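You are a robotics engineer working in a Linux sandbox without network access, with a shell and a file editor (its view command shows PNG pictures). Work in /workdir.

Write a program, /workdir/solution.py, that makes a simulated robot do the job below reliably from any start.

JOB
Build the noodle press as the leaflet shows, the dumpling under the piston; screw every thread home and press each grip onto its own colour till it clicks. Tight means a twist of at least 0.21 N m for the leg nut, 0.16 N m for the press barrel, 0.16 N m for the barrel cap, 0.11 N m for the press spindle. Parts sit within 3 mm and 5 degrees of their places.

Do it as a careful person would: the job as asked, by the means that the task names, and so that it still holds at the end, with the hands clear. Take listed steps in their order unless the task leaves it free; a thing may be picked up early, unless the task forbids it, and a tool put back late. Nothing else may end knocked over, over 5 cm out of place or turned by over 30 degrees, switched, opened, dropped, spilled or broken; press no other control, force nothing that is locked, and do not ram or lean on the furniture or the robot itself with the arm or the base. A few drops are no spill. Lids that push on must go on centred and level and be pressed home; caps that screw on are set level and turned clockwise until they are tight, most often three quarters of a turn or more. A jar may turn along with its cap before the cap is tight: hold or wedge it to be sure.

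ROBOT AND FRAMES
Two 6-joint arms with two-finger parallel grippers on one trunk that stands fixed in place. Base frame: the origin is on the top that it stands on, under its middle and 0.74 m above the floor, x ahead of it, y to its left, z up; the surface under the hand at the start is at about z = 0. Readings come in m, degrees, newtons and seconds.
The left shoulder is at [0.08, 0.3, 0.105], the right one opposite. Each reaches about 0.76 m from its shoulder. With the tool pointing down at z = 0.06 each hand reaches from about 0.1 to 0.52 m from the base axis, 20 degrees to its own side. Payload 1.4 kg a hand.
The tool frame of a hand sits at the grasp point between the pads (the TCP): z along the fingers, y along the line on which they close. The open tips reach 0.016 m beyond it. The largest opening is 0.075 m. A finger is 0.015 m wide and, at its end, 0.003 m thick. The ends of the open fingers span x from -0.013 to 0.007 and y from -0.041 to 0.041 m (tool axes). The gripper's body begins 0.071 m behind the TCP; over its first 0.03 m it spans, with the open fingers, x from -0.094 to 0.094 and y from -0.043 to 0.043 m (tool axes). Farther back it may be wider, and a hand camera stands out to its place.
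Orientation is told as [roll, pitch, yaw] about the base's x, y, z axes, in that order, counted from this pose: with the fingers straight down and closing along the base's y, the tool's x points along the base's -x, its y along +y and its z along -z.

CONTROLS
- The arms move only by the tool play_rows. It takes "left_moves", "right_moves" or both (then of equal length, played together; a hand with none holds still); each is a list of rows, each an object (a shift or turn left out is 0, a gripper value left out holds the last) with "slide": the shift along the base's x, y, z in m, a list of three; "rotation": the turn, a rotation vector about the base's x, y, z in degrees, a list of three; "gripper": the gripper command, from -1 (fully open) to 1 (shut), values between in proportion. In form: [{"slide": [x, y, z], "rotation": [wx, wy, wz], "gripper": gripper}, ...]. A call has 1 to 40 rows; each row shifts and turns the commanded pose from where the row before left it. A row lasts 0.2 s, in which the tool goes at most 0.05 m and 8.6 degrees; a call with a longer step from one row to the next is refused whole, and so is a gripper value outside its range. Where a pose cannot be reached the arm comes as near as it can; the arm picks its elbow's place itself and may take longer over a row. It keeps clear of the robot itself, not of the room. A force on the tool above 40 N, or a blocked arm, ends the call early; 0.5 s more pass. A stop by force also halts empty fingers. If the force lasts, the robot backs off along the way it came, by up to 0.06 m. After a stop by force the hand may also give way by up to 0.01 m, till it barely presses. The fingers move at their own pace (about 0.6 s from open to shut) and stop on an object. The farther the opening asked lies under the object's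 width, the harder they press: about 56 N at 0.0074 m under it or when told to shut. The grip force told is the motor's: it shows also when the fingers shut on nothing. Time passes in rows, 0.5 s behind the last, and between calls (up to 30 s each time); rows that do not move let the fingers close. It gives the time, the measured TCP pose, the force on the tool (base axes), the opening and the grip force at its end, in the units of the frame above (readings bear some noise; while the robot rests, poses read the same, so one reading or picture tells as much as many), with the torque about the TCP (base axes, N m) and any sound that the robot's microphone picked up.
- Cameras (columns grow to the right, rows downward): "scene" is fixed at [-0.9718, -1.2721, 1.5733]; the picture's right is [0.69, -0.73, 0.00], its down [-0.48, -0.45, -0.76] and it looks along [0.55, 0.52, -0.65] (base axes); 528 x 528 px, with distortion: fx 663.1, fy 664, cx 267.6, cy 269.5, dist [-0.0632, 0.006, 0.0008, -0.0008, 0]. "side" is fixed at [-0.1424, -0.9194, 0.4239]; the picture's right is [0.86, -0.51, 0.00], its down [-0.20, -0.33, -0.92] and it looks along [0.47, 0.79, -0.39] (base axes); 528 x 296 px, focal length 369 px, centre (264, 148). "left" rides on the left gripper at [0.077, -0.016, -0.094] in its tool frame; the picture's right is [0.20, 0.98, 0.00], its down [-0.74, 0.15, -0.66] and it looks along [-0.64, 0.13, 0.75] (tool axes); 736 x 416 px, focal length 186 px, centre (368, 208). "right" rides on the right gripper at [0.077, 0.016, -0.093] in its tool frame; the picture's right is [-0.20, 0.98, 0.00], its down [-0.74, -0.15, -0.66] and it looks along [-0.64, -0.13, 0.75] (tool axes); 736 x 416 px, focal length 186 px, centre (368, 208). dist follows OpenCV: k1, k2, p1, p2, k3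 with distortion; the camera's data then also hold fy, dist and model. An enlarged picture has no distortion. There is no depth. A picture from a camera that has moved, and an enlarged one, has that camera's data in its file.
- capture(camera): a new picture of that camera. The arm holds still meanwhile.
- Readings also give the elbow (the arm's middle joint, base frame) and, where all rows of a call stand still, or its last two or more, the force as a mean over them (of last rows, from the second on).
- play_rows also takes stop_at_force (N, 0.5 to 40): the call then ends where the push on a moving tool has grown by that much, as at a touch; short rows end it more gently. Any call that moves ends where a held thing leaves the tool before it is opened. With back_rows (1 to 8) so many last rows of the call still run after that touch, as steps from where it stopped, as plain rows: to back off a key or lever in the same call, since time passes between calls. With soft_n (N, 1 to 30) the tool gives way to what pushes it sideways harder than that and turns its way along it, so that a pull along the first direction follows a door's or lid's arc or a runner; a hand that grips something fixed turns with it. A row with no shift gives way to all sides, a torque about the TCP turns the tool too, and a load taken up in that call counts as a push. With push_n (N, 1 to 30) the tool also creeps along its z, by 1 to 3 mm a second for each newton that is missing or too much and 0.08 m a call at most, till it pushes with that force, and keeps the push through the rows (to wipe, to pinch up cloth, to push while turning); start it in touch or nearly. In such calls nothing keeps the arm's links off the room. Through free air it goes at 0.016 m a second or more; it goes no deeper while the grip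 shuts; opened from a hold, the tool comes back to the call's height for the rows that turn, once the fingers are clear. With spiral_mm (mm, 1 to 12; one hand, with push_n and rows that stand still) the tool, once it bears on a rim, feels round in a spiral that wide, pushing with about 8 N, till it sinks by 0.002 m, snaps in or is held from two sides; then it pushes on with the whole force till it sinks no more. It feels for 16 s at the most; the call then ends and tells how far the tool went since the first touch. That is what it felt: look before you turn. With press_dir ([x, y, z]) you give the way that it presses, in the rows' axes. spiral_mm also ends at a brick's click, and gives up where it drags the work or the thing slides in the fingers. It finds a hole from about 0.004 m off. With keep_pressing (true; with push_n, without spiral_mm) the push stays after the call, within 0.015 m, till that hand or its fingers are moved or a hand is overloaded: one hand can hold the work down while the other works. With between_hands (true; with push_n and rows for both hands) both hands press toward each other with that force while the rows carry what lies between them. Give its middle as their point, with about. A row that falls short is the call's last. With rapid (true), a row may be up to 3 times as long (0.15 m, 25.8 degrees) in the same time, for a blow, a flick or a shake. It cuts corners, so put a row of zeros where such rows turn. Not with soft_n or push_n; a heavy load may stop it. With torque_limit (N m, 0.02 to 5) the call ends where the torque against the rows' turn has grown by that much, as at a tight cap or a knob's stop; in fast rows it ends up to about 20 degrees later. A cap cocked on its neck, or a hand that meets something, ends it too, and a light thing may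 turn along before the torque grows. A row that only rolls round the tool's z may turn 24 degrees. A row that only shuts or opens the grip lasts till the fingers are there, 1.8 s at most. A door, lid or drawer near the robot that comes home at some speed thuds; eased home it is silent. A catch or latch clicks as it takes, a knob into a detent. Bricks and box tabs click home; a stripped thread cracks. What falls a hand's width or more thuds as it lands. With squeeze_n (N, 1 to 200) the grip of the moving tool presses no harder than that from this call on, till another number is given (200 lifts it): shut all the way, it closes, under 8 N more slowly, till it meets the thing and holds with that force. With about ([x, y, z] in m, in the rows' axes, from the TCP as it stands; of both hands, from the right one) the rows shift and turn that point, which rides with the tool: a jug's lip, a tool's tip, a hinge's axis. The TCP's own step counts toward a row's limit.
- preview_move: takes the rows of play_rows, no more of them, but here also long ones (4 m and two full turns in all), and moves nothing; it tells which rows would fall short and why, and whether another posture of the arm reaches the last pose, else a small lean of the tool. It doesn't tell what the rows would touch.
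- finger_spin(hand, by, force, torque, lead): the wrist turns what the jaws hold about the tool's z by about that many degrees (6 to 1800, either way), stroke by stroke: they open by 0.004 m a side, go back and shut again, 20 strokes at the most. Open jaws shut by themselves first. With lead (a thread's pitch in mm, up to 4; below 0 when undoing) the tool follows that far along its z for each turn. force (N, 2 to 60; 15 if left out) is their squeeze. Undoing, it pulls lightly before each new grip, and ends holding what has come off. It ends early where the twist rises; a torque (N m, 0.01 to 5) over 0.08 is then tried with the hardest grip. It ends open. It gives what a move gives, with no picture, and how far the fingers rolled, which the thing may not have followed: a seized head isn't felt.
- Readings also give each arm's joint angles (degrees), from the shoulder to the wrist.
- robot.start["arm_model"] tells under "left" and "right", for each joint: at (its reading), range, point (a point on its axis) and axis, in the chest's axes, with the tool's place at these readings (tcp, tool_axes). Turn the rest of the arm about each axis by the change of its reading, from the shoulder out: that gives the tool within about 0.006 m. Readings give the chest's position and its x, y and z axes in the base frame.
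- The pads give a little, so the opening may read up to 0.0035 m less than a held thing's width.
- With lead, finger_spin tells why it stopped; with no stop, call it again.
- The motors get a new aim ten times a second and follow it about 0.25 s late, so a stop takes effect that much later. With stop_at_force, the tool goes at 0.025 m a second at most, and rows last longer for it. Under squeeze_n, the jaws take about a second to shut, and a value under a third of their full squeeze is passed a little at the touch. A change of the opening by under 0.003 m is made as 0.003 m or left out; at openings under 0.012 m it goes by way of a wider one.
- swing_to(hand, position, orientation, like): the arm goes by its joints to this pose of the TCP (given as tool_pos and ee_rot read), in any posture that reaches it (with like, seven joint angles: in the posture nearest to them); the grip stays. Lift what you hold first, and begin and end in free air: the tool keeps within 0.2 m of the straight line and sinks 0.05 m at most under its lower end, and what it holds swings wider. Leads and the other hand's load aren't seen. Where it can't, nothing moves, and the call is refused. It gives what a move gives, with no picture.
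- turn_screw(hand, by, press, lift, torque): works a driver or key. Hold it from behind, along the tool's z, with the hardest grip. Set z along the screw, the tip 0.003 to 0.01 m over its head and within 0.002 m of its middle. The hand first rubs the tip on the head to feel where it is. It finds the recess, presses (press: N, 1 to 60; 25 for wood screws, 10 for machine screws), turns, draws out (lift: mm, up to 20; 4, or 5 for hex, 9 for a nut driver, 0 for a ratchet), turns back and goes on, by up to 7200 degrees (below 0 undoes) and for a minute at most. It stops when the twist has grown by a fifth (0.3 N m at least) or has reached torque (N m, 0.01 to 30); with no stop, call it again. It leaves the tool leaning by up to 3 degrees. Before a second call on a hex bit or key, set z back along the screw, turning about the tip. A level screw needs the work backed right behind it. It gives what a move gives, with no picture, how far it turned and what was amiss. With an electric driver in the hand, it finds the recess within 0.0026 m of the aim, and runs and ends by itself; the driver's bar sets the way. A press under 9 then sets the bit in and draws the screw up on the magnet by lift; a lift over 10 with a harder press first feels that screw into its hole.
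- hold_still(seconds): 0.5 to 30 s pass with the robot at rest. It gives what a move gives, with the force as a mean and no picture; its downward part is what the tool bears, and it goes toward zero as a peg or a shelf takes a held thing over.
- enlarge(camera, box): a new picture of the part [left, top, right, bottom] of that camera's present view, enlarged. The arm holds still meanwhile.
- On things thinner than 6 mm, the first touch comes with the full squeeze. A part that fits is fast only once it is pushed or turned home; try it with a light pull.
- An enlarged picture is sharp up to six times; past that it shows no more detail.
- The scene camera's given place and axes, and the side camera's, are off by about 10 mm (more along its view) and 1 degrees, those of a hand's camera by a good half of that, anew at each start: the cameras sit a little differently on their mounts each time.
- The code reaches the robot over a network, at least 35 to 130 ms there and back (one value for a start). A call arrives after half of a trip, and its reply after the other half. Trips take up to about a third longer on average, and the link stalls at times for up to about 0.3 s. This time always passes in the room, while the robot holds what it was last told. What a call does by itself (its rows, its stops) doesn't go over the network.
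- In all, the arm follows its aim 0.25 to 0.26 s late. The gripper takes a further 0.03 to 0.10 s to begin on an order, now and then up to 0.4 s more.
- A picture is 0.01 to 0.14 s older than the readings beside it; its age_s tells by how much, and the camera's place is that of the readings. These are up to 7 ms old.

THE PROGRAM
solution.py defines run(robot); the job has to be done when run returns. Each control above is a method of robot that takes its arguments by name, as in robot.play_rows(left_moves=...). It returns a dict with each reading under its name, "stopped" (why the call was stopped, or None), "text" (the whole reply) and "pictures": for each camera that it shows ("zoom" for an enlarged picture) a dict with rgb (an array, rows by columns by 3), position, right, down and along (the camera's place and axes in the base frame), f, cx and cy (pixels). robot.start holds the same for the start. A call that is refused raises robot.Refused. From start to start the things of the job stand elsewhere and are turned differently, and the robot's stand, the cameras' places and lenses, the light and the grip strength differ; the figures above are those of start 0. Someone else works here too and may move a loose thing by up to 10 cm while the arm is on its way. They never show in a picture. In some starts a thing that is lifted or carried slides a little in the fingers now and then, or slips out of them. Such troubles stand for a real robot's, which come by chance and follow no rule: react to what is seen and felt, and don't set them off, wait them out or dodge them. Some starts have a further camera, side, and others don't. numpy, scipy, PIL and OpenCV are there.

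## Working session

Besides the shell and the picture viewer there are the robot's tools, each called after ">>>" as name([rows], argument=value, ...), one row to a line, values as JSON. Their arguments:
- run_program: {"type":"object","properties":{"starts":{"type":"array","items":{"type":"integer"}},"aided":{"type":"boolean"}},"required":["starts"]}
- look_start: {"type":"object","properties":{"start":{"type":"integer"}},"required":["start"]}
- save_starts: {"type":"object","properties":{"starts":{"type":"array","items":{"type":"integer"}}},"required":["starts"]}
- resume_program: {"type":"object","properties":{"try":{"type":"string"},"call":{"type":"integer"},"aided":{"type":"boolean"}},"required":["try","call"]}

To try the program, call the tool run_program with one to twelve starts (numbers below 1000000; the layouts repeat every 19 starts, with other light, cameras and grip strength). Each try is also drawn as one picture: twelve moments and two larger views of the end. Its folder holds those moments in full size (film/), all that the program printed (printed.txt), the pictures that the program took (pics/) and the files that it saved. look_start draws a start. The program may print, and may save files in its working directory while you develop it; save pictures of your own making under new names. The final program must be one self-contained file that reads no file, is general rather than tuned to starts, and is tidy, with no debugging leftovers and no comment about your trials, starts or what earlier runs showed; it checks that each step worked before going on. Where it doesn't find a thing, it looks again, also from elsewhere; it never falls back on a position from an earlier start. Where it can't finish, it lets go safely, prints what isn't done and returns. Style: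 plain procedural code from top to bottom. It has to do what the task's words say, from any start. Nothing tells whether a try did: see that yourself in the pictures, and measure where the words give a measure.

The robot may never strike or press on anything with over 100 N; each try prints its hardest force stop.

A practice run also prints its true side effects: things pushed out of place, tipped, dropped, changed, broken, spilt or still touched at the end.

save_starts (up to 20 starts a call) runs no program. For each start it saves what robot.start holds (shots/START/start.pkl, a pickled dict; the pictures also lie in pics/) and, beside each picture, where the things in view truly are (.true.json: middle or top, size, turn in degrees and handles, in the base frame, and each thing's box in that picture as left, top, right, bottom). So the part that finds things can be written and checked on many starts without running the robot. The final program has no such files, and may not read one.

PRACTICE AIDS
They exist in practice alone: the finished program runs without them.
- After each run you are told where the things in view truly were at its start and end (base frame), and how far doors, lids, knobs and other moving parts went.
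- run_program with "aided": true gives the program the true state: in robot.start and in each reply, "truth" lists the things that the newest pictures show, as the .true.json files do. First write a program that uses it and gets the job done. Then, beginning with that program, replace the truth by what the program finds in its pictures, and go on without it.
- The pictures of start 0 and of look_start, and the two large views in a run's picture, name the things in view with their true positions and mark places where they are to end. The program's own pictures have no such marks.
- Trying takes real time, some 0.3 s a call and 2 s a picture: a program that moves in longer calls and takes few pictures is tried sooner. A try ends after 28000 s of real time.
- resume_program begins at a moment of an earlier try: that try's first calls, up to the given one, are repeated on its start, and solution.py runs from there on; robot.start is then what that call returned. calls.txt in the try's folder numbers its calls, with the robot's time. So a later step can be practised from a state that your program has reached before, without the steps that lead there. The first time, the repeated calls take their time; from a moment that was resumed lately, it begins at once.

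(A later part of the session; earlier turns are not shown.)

```bash
cd /workdir; cat src/p7_handling.py src/p8_fitting.py
```

```text
# ---------------------------------------------------------------- taking and setting down

PAD = np.array([0, 0, 9 * MM])
OPENING = 14 * MM
GRASPS = {  # pads' place (x, y) and heights on the part, width, directions, side tilt, dislike
    "dish": [((0, 50), (19,), 2, (0,), -33, 0)],
    "leg": [((0, 0), (52, 60), 14, (0,), 0, 0)],
    "plate": [((0, 0), (18.5, 21), 62, range(0, 120, 15), 0, 0), ((0, 52), (9, 11), 26, (90, 270), 0, 1)],
    "nut": [((0, 0), (10.5, 12), 27, (0,), 0, 0)],
    "die": [((0, 0), (15, 17), 54, (0,), 0, 0)],
    "barrel": [((0, 0), (36, 48, 62), 55, (0,), 0, 0)],
    "dumpling": [((0, 0), (24, 27), 42, (0,), 0, 0)],
    "piston": [((0, 0), (23,), 16, (0,), 0, 0)],
    "cap": [((0, 0), (22, 24), 31, (0,), 0, 0), ((0, 0), (10,), 62, (0,), 0, 0.3)],
    "spindle": [((0, 0), (56,), 16, (0, 180), 0, 0)],
    "red grip": [((0, 0), (17,), 20.4, (0,), 0, 0)],
    "green grip": [((0, 0), (17,), 20.4, (0,), 0, 0)],
}


def grasps_of(entries, liked_tilt=0):
    """The tool's poses in the part's frame, the widths between the pads, and how little each is liked."""
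    tools, widths, dislikes = [], [], []
    tilts = np.arange(-30, 70, 7.5) + liked_tilt
    for place, heights, width, yaws, side_tilt, dislike in entries:
        for rank, height in enumerate(heights):
            for yaw in yaws:
                tools.append(pose(np.array([*place, height]) * MM) @ spin(2, yaw * DEG) @ spin(0, side_tilt * DEG)
                             @ spin(1, -tilts * DEG) @ DOWNWARD @ pose(-PAD))
                widths.append(np.full(len(tilts), width * MM))
                dislikes.append(dislike + 0.3 * rank + np.abs(tilts - liked_tilt) / 60)
    return np.concatenate(tools), np.concatenate(widths), np.concatenate(dislikes)


def likenesses(name, step=15):
    """The turns about its z that leave a part as it was."""
    repeats = SHAPES[kind_of(name)]["repeats"]
    return spin(2, np.arange(0, 360, 360 / repeats if repeats else step) * DEG)


def strain(side, tools):
    """How awkward tool poses are for an arm; infinite where it can't take them."""
    joints = joints_for(side, tools)
    room, reach = joint_room(joints), length(tools[..., :2, 3] - ROOT[side][:2])
    cost = np.exp(-np.maximum(room, 0) / (8 * DEG)) + 0.25 * joints[..., 5] ** 2 + 0.8 * joints[..., 4] ** 2
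    return np.where(room > 1.5 * DEG, cost + (np.maximum(reach - 0.35, 0) / 0.12) ** 2, np.inf)


def drawn_back(tools, distance):
    return tools @ raised(-distance)


def back_off_distance(name, grasp):
    """How far the open hand has to go back along its fingers to be clear of the part."""
    return np.clip(0.028 - apply(inverse(grasp), parts[name]["corners"])[:, 2].min(), 0.035, 0.07)


def path_cost(side, tools):
    """The strain of the worst of the poses along the first axis."""
    return strain(side, tools).max(axis=0)


def open_gap(width):
    return min(width + OPENING, WIDEST)


def lift_of(name):
    return 0.04 if belief["parent"][name] else 0.025


def pick_poses(name, tools):
    return np.array([tools, drawn_back(tools, 0.025), drawn_back(tools, 0.05), raised(lift_of(name)) @ tools])


def place_poses(tools, frames, rise, sweep):
    """The tool where it sets a part down, as it then draws back or turns the part, and where it came from."""
    after = [frames @ spin(2, -share * sweep) @ inverse(frames) @ tools if sweep else drawn_back(tools, 0.04 * share)
             for share in (0.5, 1)]
    return np.array([tools, *after, raised(rise) @ tools])


def crowding(side, paths, gap, skip=()):
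    """What each path (the poses along the first axis) costs for lack of room; infinite where the arm would touch."""
    room = clearance(side, joints_for(side, paths), gap, skip=skip)
    return np.where(room.min(axis=0) > 0.7 * MM, np.exp(-room.min(axis=0) / (1.5 * MM)) + np.exp(-room[-1] / (8 * MM)), np.inf)


def plan_move(name, goals, rise, sweep=0.0, sides=SIDES):
    """The cheapest arm and grasp, as a tool pose in the part's frame, that takes the part to one of the goals."""
    grasps, widths, dislikes = grasps_of(GRASPS[kind_of(name)], 60 if "grip" in name else 0)
    dislikes += rig["unrest"] * chance.random(len(dislikes))
    turned_grasps = likenesses(name)[None] @ grasps[:, None]
    picks = pick_poses(name, where(name) @ turned_grasps)
    places = place_poses(goals[None] @ grasps[:, None], goals[None], rise, sweep)
    best = {"cost": np.inf}
    for side in sides:
        pick_costs, place_costs = 0.5 * path_cost(side, picks), path_cost(side, places)
        pick_costs += rig["unrest"] * (chance.random(pick_costs.shape[1]) + chance.random())
        bounds = pick_costs.min(axis=1) + place_costs.min(axis=1) + dislikes
        for number in np.argsort(bounds):
            if not bounds[number] < best["cost"] - 0.3:
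                break
            gap, ways = open_gap(widths[number]), np.argsort(place_costs[number])[:12]
            pick_costs[number] += crowding(side, picks[:3, number], gap)
            if pick_costs[number].min() == np.inf:
                continue
            place_cost = (place_costs[number, ways] + crowding(side, places[:, number, ways], gap, [name])).min()
            costs = pick_costs[number] + place_cost + dislikes[number]
            for way in np.argsort(costs):
                if costs[way] < best["cost"] and permitted(side, picks[2::-1, number, way], gap + 4 * MM):
                    best = {"side": side, "grasp": turned_grasps[number, way], "width": widths[number],
                            "cost": costs[way], "placing": place_cost + dislikes[number]}
    return best if best["cost"] < np.inf else None


def settle(side, tool, near=0.5 * MM):
    """Brings the tool to a true pose close by, making up for the joints' friction."""
    for _ in range(3):
        miss = twist_of(inverse(where(side)) @ tool)
        if length(miss[:3]) < near and length(miss[3:]) < near / 0.08:
            return
        play(side, joints_for(side, tool), 0.5, rest=0)


def inspect(side, *names, around=None):
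    """Fits the named parts, and others that show, in a close-up; tells how well the named ones matched."""
    picture = close_up(side, np.vstack([corners_of(name) for name in names]) if around is None else around, 1.5)
    matches = track_all(picture, names) if picture else {}
    return [matches.get(name) or 0.0 for name in names]


def grip_part(side, name, plan):
    set_gap(side, 0, squeeze_n=3.5 if name == "dumpling" else 200)
    if abs(arms[side]["gap"] - plan["width"] + 1.5 * MM) > 4 * MM:
        doubt(name, spread(3, 1, 1, 3))
        raise Trouble("the fingers did not close on it")
    doubt(name, np.array([0.5 * MM, 2 * MM, 0.5 * MM, 1.5 * DEG, 1 * DEG, 2 * DEG]), plan["grasp"][:3, :3])
    attach(name, side)
    arms[side]["held width"] = arms[side]["gap"]


def approach(name, plan):
    """Brings the open hand before the part and makes sure that the part is still there."""
    side, grasp = plan["side"], plan["grasp"]
    back = back_off_distance(name, grasp)
    park(OTHER[side])
    set_gap(side, open_gap(plan["width"]), squeeze_n=200)
    while back > 0.02 and strain(side, drawn_back(where(name) @ grasp, back)) == np.inf:
        back -= 0.005
    if not travel(side, joints_for(side, drawn_back(where(name) @ grasp, back))):
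        raise Trouble("the way to it is blocked")
    look_round(side, LOOSE_PARTS)
    if name in parts and inspect(side, name)[0] < 0.4:
        lose(name)
    if name not in parts or length(miss_of(side, drawn_back(where(name) @ grasp, back))[:3]) > 0.02:
        raise Trouble("it is no longer where it was")
    if not permitted(side, pick_poses(name, where(name) @ grasp)[2::-1], open_gap(plan["width"])):
        raise Trouble("the hand would come too near the robot's body")
    settle(side, drawn_back(where(name) @ grasp, back), 1.5 * MM)


def take(name, plan):
    """Picks the part up as planned."""
    side, grasp, lift = plan["side"], plan["grasp"], lift_of(name)
    approach(name, plan)
    if slide_to(side, drawn_back(where(name) @ grasp, 0.008), 0.4):
        raise Trouble("the hand met something")
    inspect(side, name)
    slide_to(side, where(name) @ grasp, 0.3)
    settle(side, where(name) @ grasp, 0.8 * MM)
    grip_part(side, name, plan)
    inspect(side, name)
    lifted = raised(lift) @ where(side)
    slide_to(side, lifted if permitted(side, lifted[None], arms[side]["gap"]) else drawn_back(where(side), 0.045), 0.3)
    doubt(name, spread(0.3, 0.3, 0.7, 0.7))
    inspect(side, name)


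def hover(side, name, goals, rise, sweep=0.0):
    """Carries the held part to that height over the best of the goals and tells which."""
    places = place_poses(tool_for(name, goals), goals, rise, sweep)
    costs = path_cost(side, places)
    ways = np.argsort(costs)[:12]
    room = clearance(side, joints_for(side, places[:, ways]), arms[side]["gap"] + 0.006).min(axis=0)
    costs = np.where(room > -1.5 * MM, costs[ways] + np.exp(-room / (1.5 * MM)), np.inf)
    if costs.min() == np.inf or not travel(side, joints_for(side, places[-1, ways[costs.argmin()]])):
        raise Trouble("its place can't be reached with this grasp")
    doubt(name, spread(0.2, 0.2, 0.5, 0.5))
    return ways[costs.argmin()]


def tool_for(name, frame):
    """The tool's pose that puts the held part at this one."""
    return frame @ inverse(belief["value"][name])


def miss_of(name, frame):
    """What the part lacks of being at this pose, along and about the pose's axes."""
    return twist_of(inverse(frame) @ where(name))


def let_go(side, name, holder):
    """Opens the hand; the part stays with the holder, or on the table."""
    attach(name, holder)
    set_gap(side, min(arms[side]["gap"] + 0.012, WIDEST), squeeze_n=200)


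def draw_back(side, back=0.04):
    """Takes the hand back along its fingers, and on till it has room."""
    while back > 0.005 and strain(side, drawn_back(where(side), back)) == np.inf:
        back -= 0.005
    slide_to(side, drawn_back(where(side), back), 0.5, rest=0)
    get_clear(side)


def lower(side, name, frame):
    """Lowers the held part till it is at that pose or sits on something."""
    for _ in range(10):
        above = (where(name) - frame)[2, 3]
        step = min(above + 1.2 * MM, 6 * MM)
        slide_to(side, raised(-step) @ where(side), 0.1, rest=0)
        if above < 4 * MM or above - (where(name) - frame)[2, 3] < 0.3 * step:
            return


def withdraw(side):
    """Takes a hand away from whatever it is near."""
    if held_by(side):
        slide_to(side, raised(0.02) @ where(side), 0.3)
        get_clear(side)
    elif room_at(side, arms[side]["joints"][None])[0] < 0.7 * TRAVEL_ROOM or arms[side]["grip"] > 2:
        set_gap(side, min(arms[side]["gap"] + 0.012, WIDEST), squeeze_n=200)
        draw_back(side)


def free_places(name, sides):
    """Bare places on the table for the part, those that are handiest for these arms first."""
    cells = np.stack(np.meshgrid(np.arange(0.06, 0.44, 0.02), np.arange(-0.6, 0.6, 0.02), 0), axis=-1).reshape(-1, 3)
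    room = np.min([distance_to(model, apply(inverse(where(other)), cells + 0.005 * UP))
                   for other, model in parts.items() if other != name], axis=0)
    room = np.minimum(room, length(cells - where("base")[:3, 3]) - 0.125) - parts[name]["radius"]
    on_mat = (length(cells[:, None] - rig["mat"]) < parts[name]["radius"] + 0.012).sum(axis=1) > 2
    reaches = np.array([length((cells - ROOT[side])[:, :2]) for side in sides])
    costs = np.square(np.maximum(reaches - 0.26, 0.2 - reaches).clip(0) / 0.12).sum(axis=0) + 2 * np.exp(-room / 0.025)
    costs += chance.uniform(0, 0.3, len(cells))
    usable = np.flatnonzero((room > 0.015) & ~on_mat)
    return cells[usable[np.argsort(costs[usable])]]


def set_down(side, name, frames):
    """Sets the held part down on the table at the best of these poses."""
    frame = frames[hover(side, name, frames, 0.02)]
    inspect(side, name)
    slide_to(side, tool_for(name, raised(5 * MM) @ frame), 0.3, rest=0)
    lower(side, name, frame)
    let_go(side, name, None)
    draw_back(side)
    believe(name, pose((where(name) - frame)[:3, 3] * [1, 1, 0]) @ frame, FIXED)
    doubt(name, spread(2.5, 0.3, 0.3, 3), frame[:3, :3].T)
    inspect(side, name)


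# ---------------------------------------------------------------- putting parts in

ENTRIES = {
    # heights over the seat in mm at which the part meets its mouth and at which the hand has taken it far enough,
    # the radius of the fit (below 0 if the part has the hole), and the tilt in degrees with which it is worked in
    "dish": (3.5, 0, 40, 0),
    "leg": (22, 0, 9.9, 15),
    "plate": (25.6, 0, -4.75, 0),
    "nut": (15.6, 7, -4, 12),
    "die": (7, 0, 27, 6),
    "barrel": (7, 5.6, -31, 6),
    "dumpling": (75, 61, 21, 0),
    "piston": (39, 23, 24, 7),
    "cap": (10, 8, -28, 6),
    "spindle": (10, 6, 6, 12),
    "red grip": (17, 10, -3.7, 12),
    "green grip": (17, 10, -2.7, 12),
}


def move_part(side, name, frames, pace=0.5):
    """Takes the held part through these poses."""
    frames = np.concatenate([where(name)[None], np.reshape(frames, (-1, 4, 4))])
    fine = np.concatenate([between(a, b, np.linspace(0, 1, 7)[1:]) for a, b in zip(frames, frames[1:])])
    return play(side, joints_for(side, tool_for(name, fine)), pace, rest=0)


def tipped(name, mouth, azimuth, shift, height, share=1.0):
    """The part over its mouth, tipped toward the azimuth, its lowest point that far past the wall and that high."""
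    radius, tilt = ENTRIES[kind_of(name)][2:]
    toe = pose([abs(radius) * MM, 0, 0])
    return (mouth @ spin(2, azimuth) @ pose([np.sign(radius) * shift, 0, height]) @ toe @ spin(1, share * tilt * DEG)
            @ inverse(toe) @ spin(2, -azimuth))


def tip_in(side, name, mouth, azimuth):
    """Dips one edge of the part past the rim, slides it against the wall and stands the part up."""
    radius, tilt = ENTRIES[kind_of(name)][2:]
    aside, dip = min(3.5, 0.5 * abs(radius)) * MM, min(2.2, abs(radius) * tilt * DEG) * MM
    for height in (7 * MM, 4 * MM, 1.5 * MM, -dip):
        move_part(side, name, tipped(name, mouth, azimuth, -aside, height))
    pressed = tipped(name, mouth, azimuth, 6 * MM, -dip)
    move_part(side, name, pressed, 0.08)
    lag = pose((where(name) - pressed)[:3, 3] * [1, 1, 0])
    move_part(side, name, lag @ np.array([tipped(name, mouth, azimuth, 5 * MM, -dip - 2.5 * MM, 0), mouth @ raised(-5 * MM)]), 0.3)


def tipping_ways(side, name, mouth):
    """The azimuths toward which the part can be tipped, the easiest first."""
    azimuths = np.arange(45, 405, 90 if kind_of(name) == "leg" else 30) * DEG
    tools = tool_for(name, np.array([[tipped(name, mouth, one, shift, -2 * MM) for one in azimuths] for shift in (-4 * MM, 6 * MM)]))
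    costs = path_cost(side, tools)
    room = clearance(side, joints_for(side, tools[0]), arms[side]["gap"])
    return [azimuths[index] for index in np.argsort(costs) if costs[index] < np.inf and room[index] > -0.5 * MM]


def enter(side, name, holder, seat):
    """Works the held part into the mouth over its seat; tells whether it went in."""
    height, enough, _, tilt = ENTRIES[kind_of(name)]
    shallow = height - enough < 3.2
    for attempt in range(10):
        look_at_fit(side, name, holder, seat)
        mouth = where(holder) @ seat @ raised(height * MM) @ pose([*chance.normal(size=2) * min(attempt, 4) * 0.2 * MM, 0])
        ways = tipping_ways(side, name, mouth) if tilt and not (shallow and attempt % 2 == 0) else []
        if ways:
            tip_in(side, name, mouth, ways[attempt // (1 + shallow) % min(len(ways), 4)])
        else:
            for above in (6, 3.5, 1.5, -4.5):
                move_part(side, name, mouth @ raised(above * MM), 0.5 if above > 0 else 0.05)
        if shallow:
            look_at_fit(side, name, holder, seat)
        miss = miss_of(name, where(holder) @ seat @ raised(height * MM))
        if miss[2] < -3 * MM or shallow and miss[2] < 0 and length(miss[:2]) < 1.3 * MM:
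            return True
        move_part(side, name, mouth @ raised(8 * MM), 0.2)
    return False


def look_at_fit(side, name, holder, seat):
    around = np.vstack([corners_of(name), apply(where(holder) @ seat, parts[name]["corners"])])
    return min(inspect(side, holder, name, around=around))
```

```bash
cd /workdir; cat src/p9_screwing.py src/pa_job.py dev/harness.py dev/traced.py dev/dims.py dev/lg.py dev/sh.py
```

```text
# ---------------------------------------------------------------- screwing

THREADS = {  # pitch in mm, the twist in N m that has to be read for the thread to be surely tight, grasps for turning
    "nut": (1.25, 0.5, [((0, 0), (12,), 27, (0,), 0, 0)]),
    "barrel": (2, 0.42, [((0, 0), (36,), 55, (0,), 0, 0)]),
    "cap": (2, 0.42, [((0, 0), (3,), 62, (0,), 0, 0)]),
    "spindle": (2, 0.3, [((0, 0), (56,), 16.5, (0, 180), tilt, abs(tilt) / 30) for tilt in (-20, -10, 0, 10, 20)]),
}
STROKE_STEP = 5 * DEG


def pitch_of(name):
    """How far the part sinks as it is turned by one radian."""
    return THREADS[kind_of(name)][0] * MM / (2 * np.pi)


def sweeps_of(free):
    """How far clockwise a stroke can go from each step of a full turn, given at which steps the hand is free."""
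    sweeps, count = np.zeros(free.shape), free.shape[-1]
    for index in range(2 * count - 1, -1, -1):
        sweeps[..., index % count] = free[..., index % count] * (sweeps[..., (index + 1) % count] + STROKE_STEP)
    return sweeps - STROKE_STEP


def joints_round(side, name, grasps):
    return joints_for(side, where(name) @ spin(2, -np.arange(0, 2 * np.pi, STROKE_STEP)) @ grasps[..., None, :, :])


def free_sweeps(side, name, grasp, gap):
    joints = joints_round(side, name, grasp)
    return sweeps_of((joint_room(joints) > 4 * DEG) & (clearance(side, joints, gap, skip=[name]) > 0))


def plan_stroke(side, name):
    """The grasp, in the part's frame, from which the hand can turn the part farthest."""
    grasps, widths, dislikes = grasps_of(THREADS[kind_of(name)][2])
    starts = slice(1 if parts[name]["repeats"] else None)
    bounds = sweeps_of(joint_room(joints_round(side, name, grasps)) > 4 * DEG)[:, starts].max(axis=1) - 0.3 * dislikes
    best = {"worth": -np.inf}
    for number in np.argsort(-bounds)[:12]:
        if bounds[number] > best["worth"]:
            sweeps = free_sweeps(side, name, grasps[number], open_gap(widths[number]))[starts]
            plan = {"grasp": spin(2, -sweeps.argmax() * STROKE_STEP) @ grasps[number], "width": widths[number],
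                    "sweep": sweeps.max(), "worth": sweeps.max() - 0.3 * dislikes[number]}
            best = max(best, plan, key=lambda one: one["worth"])
    return best


def wind(side, name, angle, pace, **options):
    """Turns the part clockwise along its thread; tells how far it went and why it was stopped, if it was."""
    frame, tool, joints = where(name), where(side), arms[side]["joints"]
    angles = np.linspace(0, angle, 3 + int(abs(angle) / STROKE_STEP))[1:]
    tools = frame @ raised(-angles * pitch_of(name)) @ spin(2, -angles) @ inverse(frame) @ tool
    stopped = play(side, joints_for(side, tools), pace, rest=0, **options)
    rough = (joints - arms[side]["joints"])[[0, 5]].sum()
    done = rough - heading(spin(2, rough) @ where(side) @ inverse(tool))
    if belief["parent"][name] != side:
        belief["value"][name] = belief["value"][name] @ raised(-done * pitch_of(name)) @ spin(2, -done)
        doubt(name, spread(0.05, 0.3, 0.1, 4))
    return done, stopped


def swing_back(side, name, plan):
    """Opens the hand and takes it to the stroke's start: round the part if that way is free."""
    here, gap, start = inverse(where(name)) @ where(side), open_gap(plan["width"]), where(name) @ plan["grasp"]
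    angle = heading(plan["grasp"] @ inverse(here)) % (2 * np.pi)
    angle -= 2 * np.pi * (angle > 300 * DEG)
    shares = np.linspace(0, 1, 3 + int(abs(angle) / STROKE_STEP))[1:]
    joints = joints_for(side, where(name) @ spin(2, shares * angle) @ between(here, spin(2, -angle) @ plan["grasp"], shares))
    smooth = np.abs(np.diff(joints, axis=0)).max() < 25 * DEG
    if smooth and clearance(side, joints, gap)[len(joints) // 8:].min() > -0.5 * MM:
        stopped = play(side, joints, 2.4, rest=0, gap=gap, squeeze_n=200)
    else:
        set_gap(side, max(gap, arms[side]["gap"]), squeeze_n=200)
        get_clear(side)
        set_gap(side, gap)
        stopped = not come_to(side, start)
    if stopped:
        raise Trouble("the hand could not get round it")
    miss = miss_of(side, start)
    if abs(miss[2]) > 1.5 * MM or length(miss[:2]) > 3 * MM:
        settle(side, start, 1.5 * MM)


def tighten(side, name, plan):
    """Turns the seated part on in small steps, with the hardest grip; tells whether the twist was reached."""
    set_gap(side, 0, squeeze_n=200)
    turned_by = 0.0
    while turned_by < min(plan["sweep"], 50 * DEG):
        done, stopped = wind(side, name, 5 * DEG, 0.3)
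        turned_by += max(done, 2 * DEG)
        if stopped or arms[side]["twist"] > THREADS[kind_of(name)][1]:
            return not stopped
    return False


def note_coaxial(name, holder, seat):
    """Takes in that the part is on its seat's axis, at whatever height and turn."""
    here = inverse(where(holder) @ seat) @ where(name)
    constrain(name, holder, seat @ raised(here[2, 3]) @ spin(2, heading(here)), spread(0.3, 100, 0.5, 100))


def height_in_thread(side, name, holder, seat):
    """Looks at the part and tells how far it is above its seat."""
    inspect(side, holder, name, around=corners_of(name))
    miss = miss_of(name, where(holder) @ seat)
    if length(miss[:2]) > 2.5 * MM or lean(inverse(where(holder) @ seat) @ where(name)) > 4 * DEG:
        raise Trouble("it does not sit in its thread")
    note_coaxial(name, holder, seat)
    return miss[2]


def screw_home(side, name, holder, seat):
    """Turns a part that sits in its thread, stroke by stroke, till it is seated and tight."""
    travel_left = ENTRIES[kind_of(name)][1] * MM / pitch_of(name) + 4 * np.pi
    stopped = None
    for stroke in range(60):
        if stroke % 2 == 0 or stopped:
            height = height_in_thread(side, name, holder, seat)
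        plan = plan_stroke(side, name)
        if plan["worth"] < 5 * DEG or travel_left < 0:
            break
        swing_back(side, name, plan)
        if stopped and height < 2.5 * MM:
            if tighten(side, name, plan):
                return
            stopped, travel_left = None, travel_left - np.pi
            continue
        squeeze = np.clip(0.54 / plan["width"], 9, 20)
        done, stopped = wind(side, name, plan["sweep"], 2.4, gap=0, squeeze_n=squeeze, torque_limit=0.13)
        travel_left -= max(done, np.pi / 2)
        if stopped:
            set_gap(side, open_gap(plan["width"]), squeeze_n=200)
    raise Trouble("it did not come tight")


# ---------------------------------------------------------------- the job

STEPS = (  # the leaflet's order: each part, what it goes on, and its seat's height there in mm
    ("dish", "base", 14), ("leg 1", "base", 14), ("leg 2", "base", 14), ("leg 3", "base", 14), ("plate", "base", 84.4),
    ("nut 1", "leg 1", 80.4), ("nut 2", "leg 2", 80.4), ("nut 3", "leg 3", 80.4), ("die", "plate", 10),
    ("barrel", "plate", 10), ("dumpling", "barrel", 3), ("piston", "barrel", 39), ("cap", "barrel", 68),
    ("spindle", "cap", 1), ("red grip", "spindle", 62), ("green grip", "spindle", 62))
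HANDY = 1.7


def seats_of(name, height):
    """The poses in its holder's frame at which the part is in place."""
    if "grip" in name:
        return pose([PIN_X[name.split()[0]] * MM, 0, height * MM]) @ likenesses(name)
    if "leg" not in name:
        return raised(height * MM) @ likenesses("nut" if name == "spindle" else name)
    sockets = spin(2, LEG_ANGLES) @ pose([0.08, 0, height * MM])
    taken = [belief["value"][other][:2, 3] for other in rig["done"] if "leg" in other]
    return np.concatenate([socket @ likenesses(name) for socket in sockets
                           if all(length(socket[:2, 3] - place) > 0.03 for place in taken)])


def seat_under(name, holder, seats):
    """The seat into whose mouth the part has gone; None if it is elsewhere."""
    offsets = inverse(where(holder) @ seats) @ where(name)
    best = np.argmin(length(offsets[:, :3, 3]) + 0.01 * np.abs(heading(offsets)))
    centred = length(offsets[best, :2, 3]) < (4 if name in ("dish", "dumpling") else 2.5) * MM
    entered = offsets[best, 2, 3] < (ENTRIES[kind_of(name)][0] + 0.5) * MM
    return seats[best] if centred and entered and lean(offsets[best]) < 5 * DEG else None


def goals_of(name, holder, seats):
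    """Where the hand has to take the part, from how far above it comes, and how far it then has to turn it."""
    mouth, release = ENTRIES[kind_of(name)][:2]
    sweep = {"nut": 30, "barrel": 60, "cap": 60, "spindle": 90}.get(kind_of(name), 0) * DEG
    return where(holder) @ seats @ raised(release * MM), (mouth - release + 12) * MM, sweep


def plan_from(name, frame, goals):
    """The plan to take the part to the goals, if it lay at this pose."""
    value, parent = belief["value"][name], belief["parent"][name]
    belief["value"][name], belief["parent"][name] = frame, None
    plan = plan_move(name, *goals)
    belief["value"][name], belief["parent"][name] = value, parent
    return plan


def nearest_arm(point):
    return "left" if point[1] > 0 else "right"


def plan_shift(name, goals, limit):
    """A plan, with its poses, to set the part down where it can be taken on to the goals more handily."""
    places = free_places(name, [nearest_arm(middle_of(name)), nearest_arm(middle_of("base"))])
    rests = resting_poses(name, False)
    for number, place in enumerate(places[:40:2]):
        frame = pose(place) @ rests[chance.integers(len(rests))][1]
        onward = plan_from(name, frame, goals)
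        if onward and onward["placing"] < min(limit, HANDY + 0.1 * number):
            frames = frame @ likenesses(name)
            plan = plan_move(name, frames, 0.02)
            if plan:
                return plan, frames
    return None, None


def bring(name, holder, seats):
    """Gets the part into a hand and over one of its seats; tells the arm and that seat."""
    plan = plan_move(name, *goals_of(name, holder, seats))
    if plan is None or plan["placing"] > HANDY:
        shift, frames = plan_shift(name, goals_of(name, holder, seats), plan["placing"] - 0.7 if plan else np.inf)
        if shift:
            take(name, shift)
            set_down(shift["side"], name, frames)
            plan = plan_move(name, *goals_of(name, holder, seats))
    if plan is None:
        raise Trouble("no grasp was found")
    take(name, plan)
    return plan["side"], seats[hover(plan["side"], name, *goals_of(name, holder, seats))]


def put_in(name, holder, seats):
    """Takes the part as far into its place as the hand can, and lets go; tells the arm."""
    side, seat = bring(name, holder, seats)
    if not enter(side, name, holder, seat):
        raise Trouble("it did not go in")
    lower(side, name, where(holder) @ seat @ raised(ENTRIES[kind_of(name)][1] * MM))
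    let_go(side, name, holder)
    doubt("base", spread(0.4, 0, 0, 0.2))
    if name in ("dumpling", "piston"):
        believe(name, seat, spread(1, 2, 2, 1), holder)
    else:
        doubt(name, spread(1, 1, 1, 2))
    if kind_of(name) not in THREADS:
        draw_back(side)
        inspect(side, name)
    return side


def find(name):
    """Looks for a part that is not where it was."""
    rig["floor"] = 0.1
    found = explore([name], rig["last seen"].get(name, where("base"))[:3, 3] * [1, 1, 0], 0.15, fallen=True)
    rig["floor"] = 0.0
    if not found:
        raise Trouble("it was not found")


def recover():
    """Frees both hands after a step that went wrong."""
    for side in SIDES:
        withdraw(side)
        for name in held_by(side):
            places = free_places(name, [side])[:30:3]
            set_down(side, name, np.concatenate([pose(place) @ resting_poses(name, False)[0][1] @ likenesses(name) for place in places]))


def install(name, holder, height):
    """Does one step of the leaflet, trying again after any trouble; tells whether it is done."""
    for attempt in range(10):
        rig["unrest"] = 0.4 * attempt
        try:
            if attempt:
                recover()
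            if name not in parts:
                find(name)
            seats, side = seats_of(name, height), nearest_arm(middle_of("base"))
            if seat_under(name, holder, seats) is None:
                side = put_in(name, holder, seats)
            seat = seat_under(name, holder, seats)
            if seat is None:
                raise Trouble("it does not sit in its place")
            if kind_of(name) in THREADS:
                screw_home(side, name, holder, seat)
                withdraw(side)
            rig["done"].append(name)
            return True
        except Trouble as trouble:
            print(f"{name}: {trouble}")
    return False
import sys, time, pickle, traceback, os
from dbg import *
import eng
H={'n':0,'log':[],'truth':{},'t0':time.time(),'verbose':False,'last':None}
_order=eng.order
def order(control,**kw):
    t=time.time()
    H['n']+=1
    try: r=_order(control,**kw)
    except Trouble: print('   [%d] TROUBLE in order'%H['n']); raise
    H['wait']=H.get('wait',0)+time.time()-t
    if r.get('truth'): H['truth']=r['truth']
    d={k:v for k,v in r.items() if k not in('pictures',)}
    d['pictures']={c:{a:b for a,b in p.items() if a!='rgb'} for c,p in r.get('pictures',{}).items()}
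    H['log'].append((H['n'],control,kw,d))
    if 'left_tool_pos' in r: H['last']=r
    extra=[l for l in r.get('text','').split('\n') if l and not l.startswith(('left_','right_','chest','t:','left joints','right joints','truth'))] if control not in('capture','enlarge','preview_move') else []
    if extra: print('   [%d] %s'%(H['n'],' | '.join(extra)[:200]))
    return r
eng.order=order
def state(): return dict(belief=belief,parts=list(parts),arms=arms,rig={k:v for k,v in rig.items() if k!='robot'},n=H['n'])
def checkpoint(label):
    pickle.dump(state(),open('ck_%d.pkl'%H['n'],'wb'))
    print('== [%d] %s  sim %.0f real %.0f (waiting %.0f)'%(H['n'],label,H['last']['t'] if H['last'] else 0,time.time()-H['t0'],H.get('wait',0)))
def restore(run,n,robot=None):
    import glob
    s=pickle.load(open(glob.glob(f'/workdir/runs/{run}*/ck_{n}.pkl')[0],'rb'))
    belief.update(s['belief']); parts.clear(); parts.update({k:SHAPES[kind_of(k)] for k in s['parts']})
    for k in SIDES: arms[k].clear(); arms[k].update(s['arms'][k])
    rig.update(s['rig']); rig['robot']=robot; H['n']=s['n']
    rig.setdefault('last seen',{}); rig.setdefault('unrest',0); rig.setdefault('done',[]); rig.setdefault('mat',np.zeros((0,3)))
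    if robot is not None: note_reading(robot.start); H['last']=robot.start; H['truth']=robot.start.get('truth',[])
    if 'mount 1' not in parts:
        add_part("pole", pose(-ROOT["left"]), FIXED, "left root")
        for number, side in enumerate(SIDES, 1): add_part(f"mount {number}", raised(-ROOT[side][2]), FIXED, side + " root")
def dump(): pickle.dump(H['log'],open('log.pkl','wb'))
def gauge(tr):
    """world <- truth transform from matched parts"""
    A=[];B=[]
    for n in('base','dish','plate','barrel','cap','spindle','die','piston'):
        if n in parts and n in tr: A.append(tr[n][:2,3]); B.append(where(n)[:2,3])
    A=np.array(A);B=np.array(B)
    k=length(A-B-(A-B)[0])<.04; A=A[k];B=B[k]
    a=A-A.mean(0);b=B-B.mean(0); ang=np.arctan2((a[:,0]*b[:,1]-a[:,1]*b[:,0]).sum(),(a*b).sum()+1e-9)
    return pose([*B.mean(0),0])@spin(2,ang)@pose([*-A.mean(0),0])
def compare(truth):
    tr=truth_poses(truth); G=gauge(tr); print('  gauge',mmdeg(twist_of(G))[[0,1,5]],end=' '); errs=[]
    for n,T in tr.items():
        c=[m for m in parts if kind_of(m)==kind_of(n)]; T=G@T
        if not c: continue
        ax=SHAPES[kind_of(n)]['middle']*[0,0,1]; mid=apply(T,ax); m=min(c,key=lambda m:length(apply(where(m),ax)-mid)); d=(apply(where(m),ax)-mid)/MM
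        if length(d)>4: print('OFF',n,d.round(0),end='; ')
        else: errs.append(length(d))
    print('median %.1f'%np.median(errs),'missing:',[n for n in LOOSE_PARTS+('leaflet','spindle') if n not in parts])
def guard(work):
    def run(robot):
        try: work(robot)
        except Exception: traceback.print_exc(file=sys.stdout)
        finally: checkpoint('end'); dump()
    return run
def save(pic,name,**kw): cv2.imwrite(name+'.png',overlay(pic,**kw)[:,:,::-1])
PICS=[]
_track_all=eng.track_all
def track_all(picture,first=()):
    r=_track_all(picture,first)
    if H.get('show'):
        print('   [%d] '%H['n']+' '.join('%s %.2f'%(k,v) for k,v in r.items() if v is not None and (k in first or not first)))
        save(picture,'o%04d'%H['n'])
        pickle.dump((state(),{'rgb':picture['rgb'],'f':picture['f'],'cx':picture['centre'][0]+.5,'cy':picture['centre'][1]+.5},picture['side']),open('s%04d.pkl'%H['n'],'wb'))
    return r
eng.track_all=track_all
def tell(label,side,name=None,frame=None):
    r=H['last']
    print('[%d] t%.0f %s'%(H['n'],r['t'],label),'F',np.round(r.get(side+'_mean force',r[side+'_wrist_force']),1),'T',np.round(r[side+'_ft_torque'],2),'gap %.1f/%.0fN'%(r[side+'_finger_gap']/MM,r[side+'_finger_force']),'' if name is None else mmdeg(miss_of(name,frame)).round(1))
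def truth_of(word):
    return [(t['centre'],t['yaw'],t['tilt'],t['foot_top_z']) for t in H['truth'] if word in t['name']]

def snapshot(path):
    s,shot,side=pickle.load(open(path,'rb'))
    belief.update(s['belief']); parts.clear(); parts.update({k:SHAPES[kind_of(k)] for k in s['parts']})
    for k in SIDES: arms[k].clear(); arms[k].update(s['arms'][k])
    rig.update(s['rig']); return prepare(side,shot)
from harness import *
import builtins
def near_truth(name):
    if name not in parts: return []
    return [(t[0][:2],t[1],t[2],t[3][0]) for t in truth_of(kind_of(name).split()[0] if 'grip' in name else kind_of(name)) if length(t[0]-middle_of(name))<.035][:1]
def wrap(fn,before=None,after=None):
    f=getattr(eng,fn)
    def g(*a,**k):
        x=before(*a,**k) if before else None
        r=f(*a,**k)
        if after: after(r,x,*a,**k)
        return r
    setattr(eng,fn,g)
def now(): return '[%d t%.0f]'%(H['n'],H['last']['t'])
def F(side): r=H['last']; return 'F%s T%.2f g%.1f'%(np.round(r[side+'_wrist_force']).astype(int),r[side+'_ft_torque'][2],r[side+'_finger_gap']/MM)
def rel(name,holder,seat): return mmdeg(miss_of(name,where(holder)@seat)).round(1)[:5] if name in parts else None
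wrap('take',lambda name,plan: print(now(),'take',name,plan['side'],'cost %.2f placing %.2f tilt %.0f'%(plan['cost'],plan['placing'],lean(plan['grasp']@DOWNWARD)/DEG),where(name)[:3,3].round(3)))
wrap('set_down',lambda side,name,frames: print(now(),'set down',name))
wrap('look_at_fit',lambda side,name,holder,seat: rel(name,holder,seat),lambda r,x,side,name,holder,seat: print('  ',now(),'fit %.2f'%r,x,rel(name,holder,seat),F(side),near_truth(name)))
wrap('enter',None,lambda r,x,side,name,holder,seat: print('  ',now(),'entered' if r else 'NOT ENTERED',rel(name,holder,seat),F(side)))
wrap('wind',None,lambda r,x,side,name,angle,pace,**o: print('  ',now(),'wind %.0f/%.0f tilt %.0f z%.1f'%(r[0]/DEG,angle/DEG,lean(where(side)@DOWNWARD)/DEG,where(name)[2,3]/MM),F(side),near_truth(name)))
wrap('height_in_thread',None,lambda r,x,side,name,holder,seat: print('  ',now(),'height %.1f'%(r/MM)))
wrap('find',lambda name: print(now(),'find',name),lambda r,x,name: print(now(),'found',name,where(name)[:3,3].round(3),'lean %.0f'%(lean(where(name))/DEG),near_truth(name)))
def _done(r,x,name,holder,height):
    print(now(),'DONE' if r else 'FAILED',name,near_truth(name)); checkpoint(name)
wrap('install',None,_done)
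def do(*names):
    for step in STEPS:
        if step[0] in names: assert eng.install(*step)
from harness import *
import copy, glob
from scipy.optimize import least_squares
def refit(name,make,p0,paths,free=None,loosen=(2,2,1.5,1.5),show=True,widths=(6,4,3,2,1.5,1.2)):
    """joint fit of shape parameters and per-picture poses"""
    data=[]
    for path in paths:
        pic=snapshot(path)
        if name not in parts: continue
        cam=pic['side']+' camera'
        data.append(dict(pic=pic,T=inverse(where(cam))@where(name),path=path,x=np.zeros(6)))
    p=np.array(p0,float); sd=spread(*loosen)
    for w in widths:
        n=len(p); A=[];b=[]
        for k,d in enumerate(data):
            pic=snapshot(d['path']); cam=pic['side']+' camera'; T=d['T']@nudge(d['x'])
            belief['value'][name]=inverse(where(belief['parent'][name]))@where(cam)@T
            parts[name]=make(*p); eye=inverse(T)[:3,3]
            s0,num=outline(parts[name],eye); vis,_=visible_edges(name,pic)
            keep=(np.abs(s0[:,None,:3]-vis[None,:,:3]).sum(2)<1e-9).any(1) if len(vis) else np.zeros(len(s0),bool)
            if keep.sum()<10: continue
            px,nr,sp,sc,mv=project_edges(pic,T,s0[keep]); near=max(1,.17*MM*sc.mean())
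            off,st=nearest_edges(pic,px,nr,w*near)
            J=np.zeros((keep.sum(),n+6*len(data))); J[:,n+6*k:n+6*k+6]=mv
            for i in range(n):
                q=p.copy(); q[i]+=.002; s1,_=outline(make(*q),eye)
                if len(s1)==len(s0): J[:,i]=((project_edges(pic,T,s1[keep])[0]-px)*nr).sum(1)/.002
            wt=np.sqrt(np.minimum(sp,6)/6*np.minimum(st/.05,1))/(1+(off/(.6*w*near))**2)/near
            A.append(J*wt[:,None]); b.append(off*wt)
            P=np.zeros((6,J.shape[1])); P[:,n+6*k:n+6*k+6]=np.diag(1/sd); A.append(P); b.append(-d['x']/sd)
            d['good']=np.mean((st>pic['faint'])&(abs(off)<1.2*near)); d['im']=overlay(pic,[name])
        P=np.zeros((n,n+6*len(data))); P[:,:n]=np.diag([1/2 if free is None or i in free else 1e3 for i in range(n)]); A.append(P); b.append(P[:,:n]@(np.array(p0)-p))
        x=np.linalg.lstsq(np.vstack(A),np.concatenate(b),rcond=None)[0]; p+=x[:n]
        for k,d in enumerate(data): d['x']+=x[n+6*k:n+6*k+6]
    print(name,p.round(2),'good',np.round([d.get('good',0) for d in data],2))
    if show: sheet([d['im'] for d in data if 'im' in d][:9],3,size=(552,312))
    return p
def snaps(run,*calls):
    all_=sorted(glob.glob(f'/workdir/runs/{run}*/s0*.pkl')+glob.glob(f'/workdir/runs/{run}*/s1*.pkl'))
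    return [a for a in all_ if not calls or int(a[-8:-4]) in calls]
import pickle,numpy as np,sys,glob
run,a,b=sys.argv[1],int(sys.argv[2]),int(sys.argv[3])
L=pickle.load(open(glob.glob(f'/workdir/runs/{run}*/log.pkl')[0],'rb')); last={}
for n,c,k,d in L:
    side='left' if 'left_moves' in k else 'right'
    if c=='play_rows' and a<=n<=b:
        rows=k[side+'_moves']; p=np.array(d[side+'_tool_pos'])*1000
        print(n,side[0],len(rows),'cmd',np.round(np.sum([r.get('slide',[0,0,0]) for r in rows],axis=0)*1000,1),'rot',np.round(np.sum([r.get('rotation',[0,0,0]) for r in rows],axis=0),1),'got',np.round(p-last.get(side,p),1),'F',d[side+'_wrist_force'],'gap',d[side+'_finger_gap'],d['stopped'] or '',{x:y for x,y in k.items() if 'moves' not in x and y},np.round(d[side+'_joint angles']).astype(int) if len(sys.argv)>4 else '')
    elif a<=n<=b: print(n,c)
    for s in('left','right'):
        if s+'_tool_pos' in d: last[s]=np.array(d[s+'_tool_pos'])*1000
import sys,glob,cv2,numpy as np
# usage: sh.py run cols [numbers...]
run=sorted(glob.glob('/workdir/runs/%s*'%sys.argv[1]))[-1]; cols=int(sys.argv[2])
fs=sorted(glob.glob(run+'/o*.png'))
if len(sys.argv)>3:
    sel=[]
    for a in sys.argv[3:]:
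        lo,hi=(map(int,a.split('-')) if '-' in a else (int(a),int(a)))
        sel+=[f for f in fs if lo<=int(f[-8:-4])<=hi]
    fs=sel
ims=[]
for f in fs:
    i=cv2.imread(f); 
    if cols>2: i=cv2.resize(i,(552,312),interpolation=cv2.INTER_AREA)
    cv2.putText(i,f[-8:-4],(5,20),0,.6,(255,255,255),2); ims.append(i)
h=max(i.shape[0] for i in ims); w=max(i.shape[1] for i in ims); rows=-(-len(ims)//cols)
W=np.zeros((rows*h,cols*w,3),np.uint8)
for k,i in enumerate(ims): W[k//cols*h:k//cols*h+i.shape[0],k%cols*w:k%cols*w+i.shape[1]]=i
cv2.imwrite('/workdir/pics/a.png',W); print(run,len(ims),W.shape)
```

```bash
cd /workdir; ls; ls pics | head -50; ls runs | tail -12; ls runs/046*/ | head -30; tail -40 runs/046*/printed.txt
```

```text
dev
pics
runs
shots
solution.py
src
start0
a.png
all1.png
all2.png
b.png
leaf.png
035_start0
036_start0
037_start0
038_start0
039_start0
040_start0
041_start0
042_start0
043_start0
044_start0
045_start0
046_start0
calls.txt
ck_671.pkl
ck_727.pkl
ck_825.pkl
ck_863.pkl
ck_974.pkl
film
film.png
log.pkl
o0642.png
o0643.png
o0649.png
o0654.png
o0657.png
o0661.png
o0671.png
o0674.png
o0675.png
o0680.png
o0684.png
o0686.png
o0688.png
o0693.png
o0696.png
o0707.png
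o0715.png
o0719.png
o0731.png
o0732.png
o0736.png
   [889] barrel 0.62 cap 0.79
   [889 t1198] fit 0.62 [ 0.3 -4.4 14.3 -0.7 -0.1] [ 0.2 -4.4 13.9 -0.9 -0.1] F[-2 -1 -5] T0.04 g28.9 [([0.275, -0.102], -39.0, 3, 0.174)]
   [896] barrel 0.73 cap 0.73
   [896 t1205] fit 0.73 [ 2.4 -0.6  7.9 -1.6  0.3] [ 5.  -2.8  8.   2.5  4.5] F[0 1 6] T-0.06 g28.9 [([0.27, -0.103], -40.0, 6, 0.167)]
   [898] barrel 0.88 cap 0.77
   [898 t1207] fit 0.77 [ 0.4 -7.5 16.   1.3  3.4] [ 1.2 -7.9 15.9  2.   4. ] F[-3  0 -5] T-0.06 g28.9 [([0.276, -0.105], -39.0, 4, 0.175)]
   [903] barrel 0.62 cap 0.52
   [903 t1212] fit 0.52 [ 1.1 -1.4  9.  -0.8 -0.4] [ 0.3 -2.1  9.3 -0.9 -0.3] F[ 0 -2 10] T0.07 g28.9 [([0.271, -0.11], -39.0, 1, 0.172)]
   [905] barrel 0.84 cap 0.55
   [905 t1213] fit 0.55 [ 1.4 -5.  15.8 -0.8 -0.4] [ 1.3 -4.5 15.4 -0.6 -0.2] F[-2 -2 -5] T0.03 g28.9 [([0.273, -0.108], -39.0, 0, 0.178)]
   [912] barrel 0.61 cap 0.66
   [912 t1220] fit 0.61 [ 0.9 -1.   6.8 -0.8  0.1] [ 0.4 -1.1  6.6  0.   0.7] F[ 2  1 -1] T-0.01 g28.9 [([0.27, -0.11], -40.0, 1, 0.169)]
   [912 t1220] entered [ 0.4 -1.1  6.6  0.   0.7] F[ 2  1 -1] T-0.01 g28.9
   [915] barrel 0.00 cap 0.66
   [915 t1222] height 5.3
   [920 t1231] wind 138/140 tilt 31 z168.1 F[ 1 -4  0] T0.02 g60.9 [([0.27, -0.11], -174.0, 0, 0.167)]
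   [925 t1241] wind 135/135 tilt 23 z167.4 F[ 0 -2  0] T0.10 g60.9 [([0.27, -0.11], 54.0, 0, 0.167)]
   [926] barrel 0.75 cap 0.54
   [926 t1241] height 4.5
   [929 t1249] wind 132/135 tilt 30 z166.7 F[-1 -3  0] T0.05 g61.0 [([0.27, -0.11], -51.0, 0, 0.166)]
   [934 t1258] wind 133/135 tilt 23 z166.0 F[-1 -3  1] T0.03 g60.9 [([0.27, -0.11], -169.0, 0, 0.165)]
   [935] barrel 0.58 cap 0.60
   [935 t1258] height 3.2
   [940 t1267] wind 139/140 tilt 30 z165.5 F[ 1 -5  0] T0.05 g60.7 [([0.27, -0.11], 71.0, 0, 0.165)]
   [945 t1276] wind 138/140 tilt 30 z164.7 F[ 0 -2  0] T0.04 g60.5 [([0.27, -0.11], -39.0, 0, 0.164)]
   [946] cap 0.66
   [946 t1276] height 2.0
   [951 t1286] wind 133/135 tilt 22 z164.3 F[-1 -2  0] T0.07 g60.7 [([0.27, -0.11], -147.0, 0, 0.163)]
   [956 t1294] wind 138/140 tilt 22 z163.5 F[-1 -3  1] T0.08 g61.4 [([0.27, -0.11], 83.0, 0, 0.163)]
   [957] barrel 0.76 cap 0.60
   [957 t1294] height 0.8
   [962] stopped in row 10 (right hand): the torque grew by the amount asked; the commanded pose is now the measured one
   [962 t1304] wind 134/140 tilt 30 z162.9 F[0 2 0] T-0.33 g60.5 [([0.27, -0.11], -33.0, 0, 0.162)]
   [964] cap 0.55
   [964 t1305] height 0.3
   [970 t1314] wind 4/5 tilt 23 z163.1 F[4 1 1] T0.31 g60.7 [([0.27, -0.11], -36.0, 0, 0.162)]
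   [971 t1315] wind 4/5 tilt 23 z163.1 F[6 0 2] T0.74 g60.7 [([0.269, -0.11], -40.0, 0, 0.162)]
[974 t1319] DONE cap [([0.27, -0.11], -40.0, 0, 0.162)]
== [974] cap  sim 1319 real 551 (waiting 508)
== [974] end  sim 1319 real 551 (waiting 508)
```

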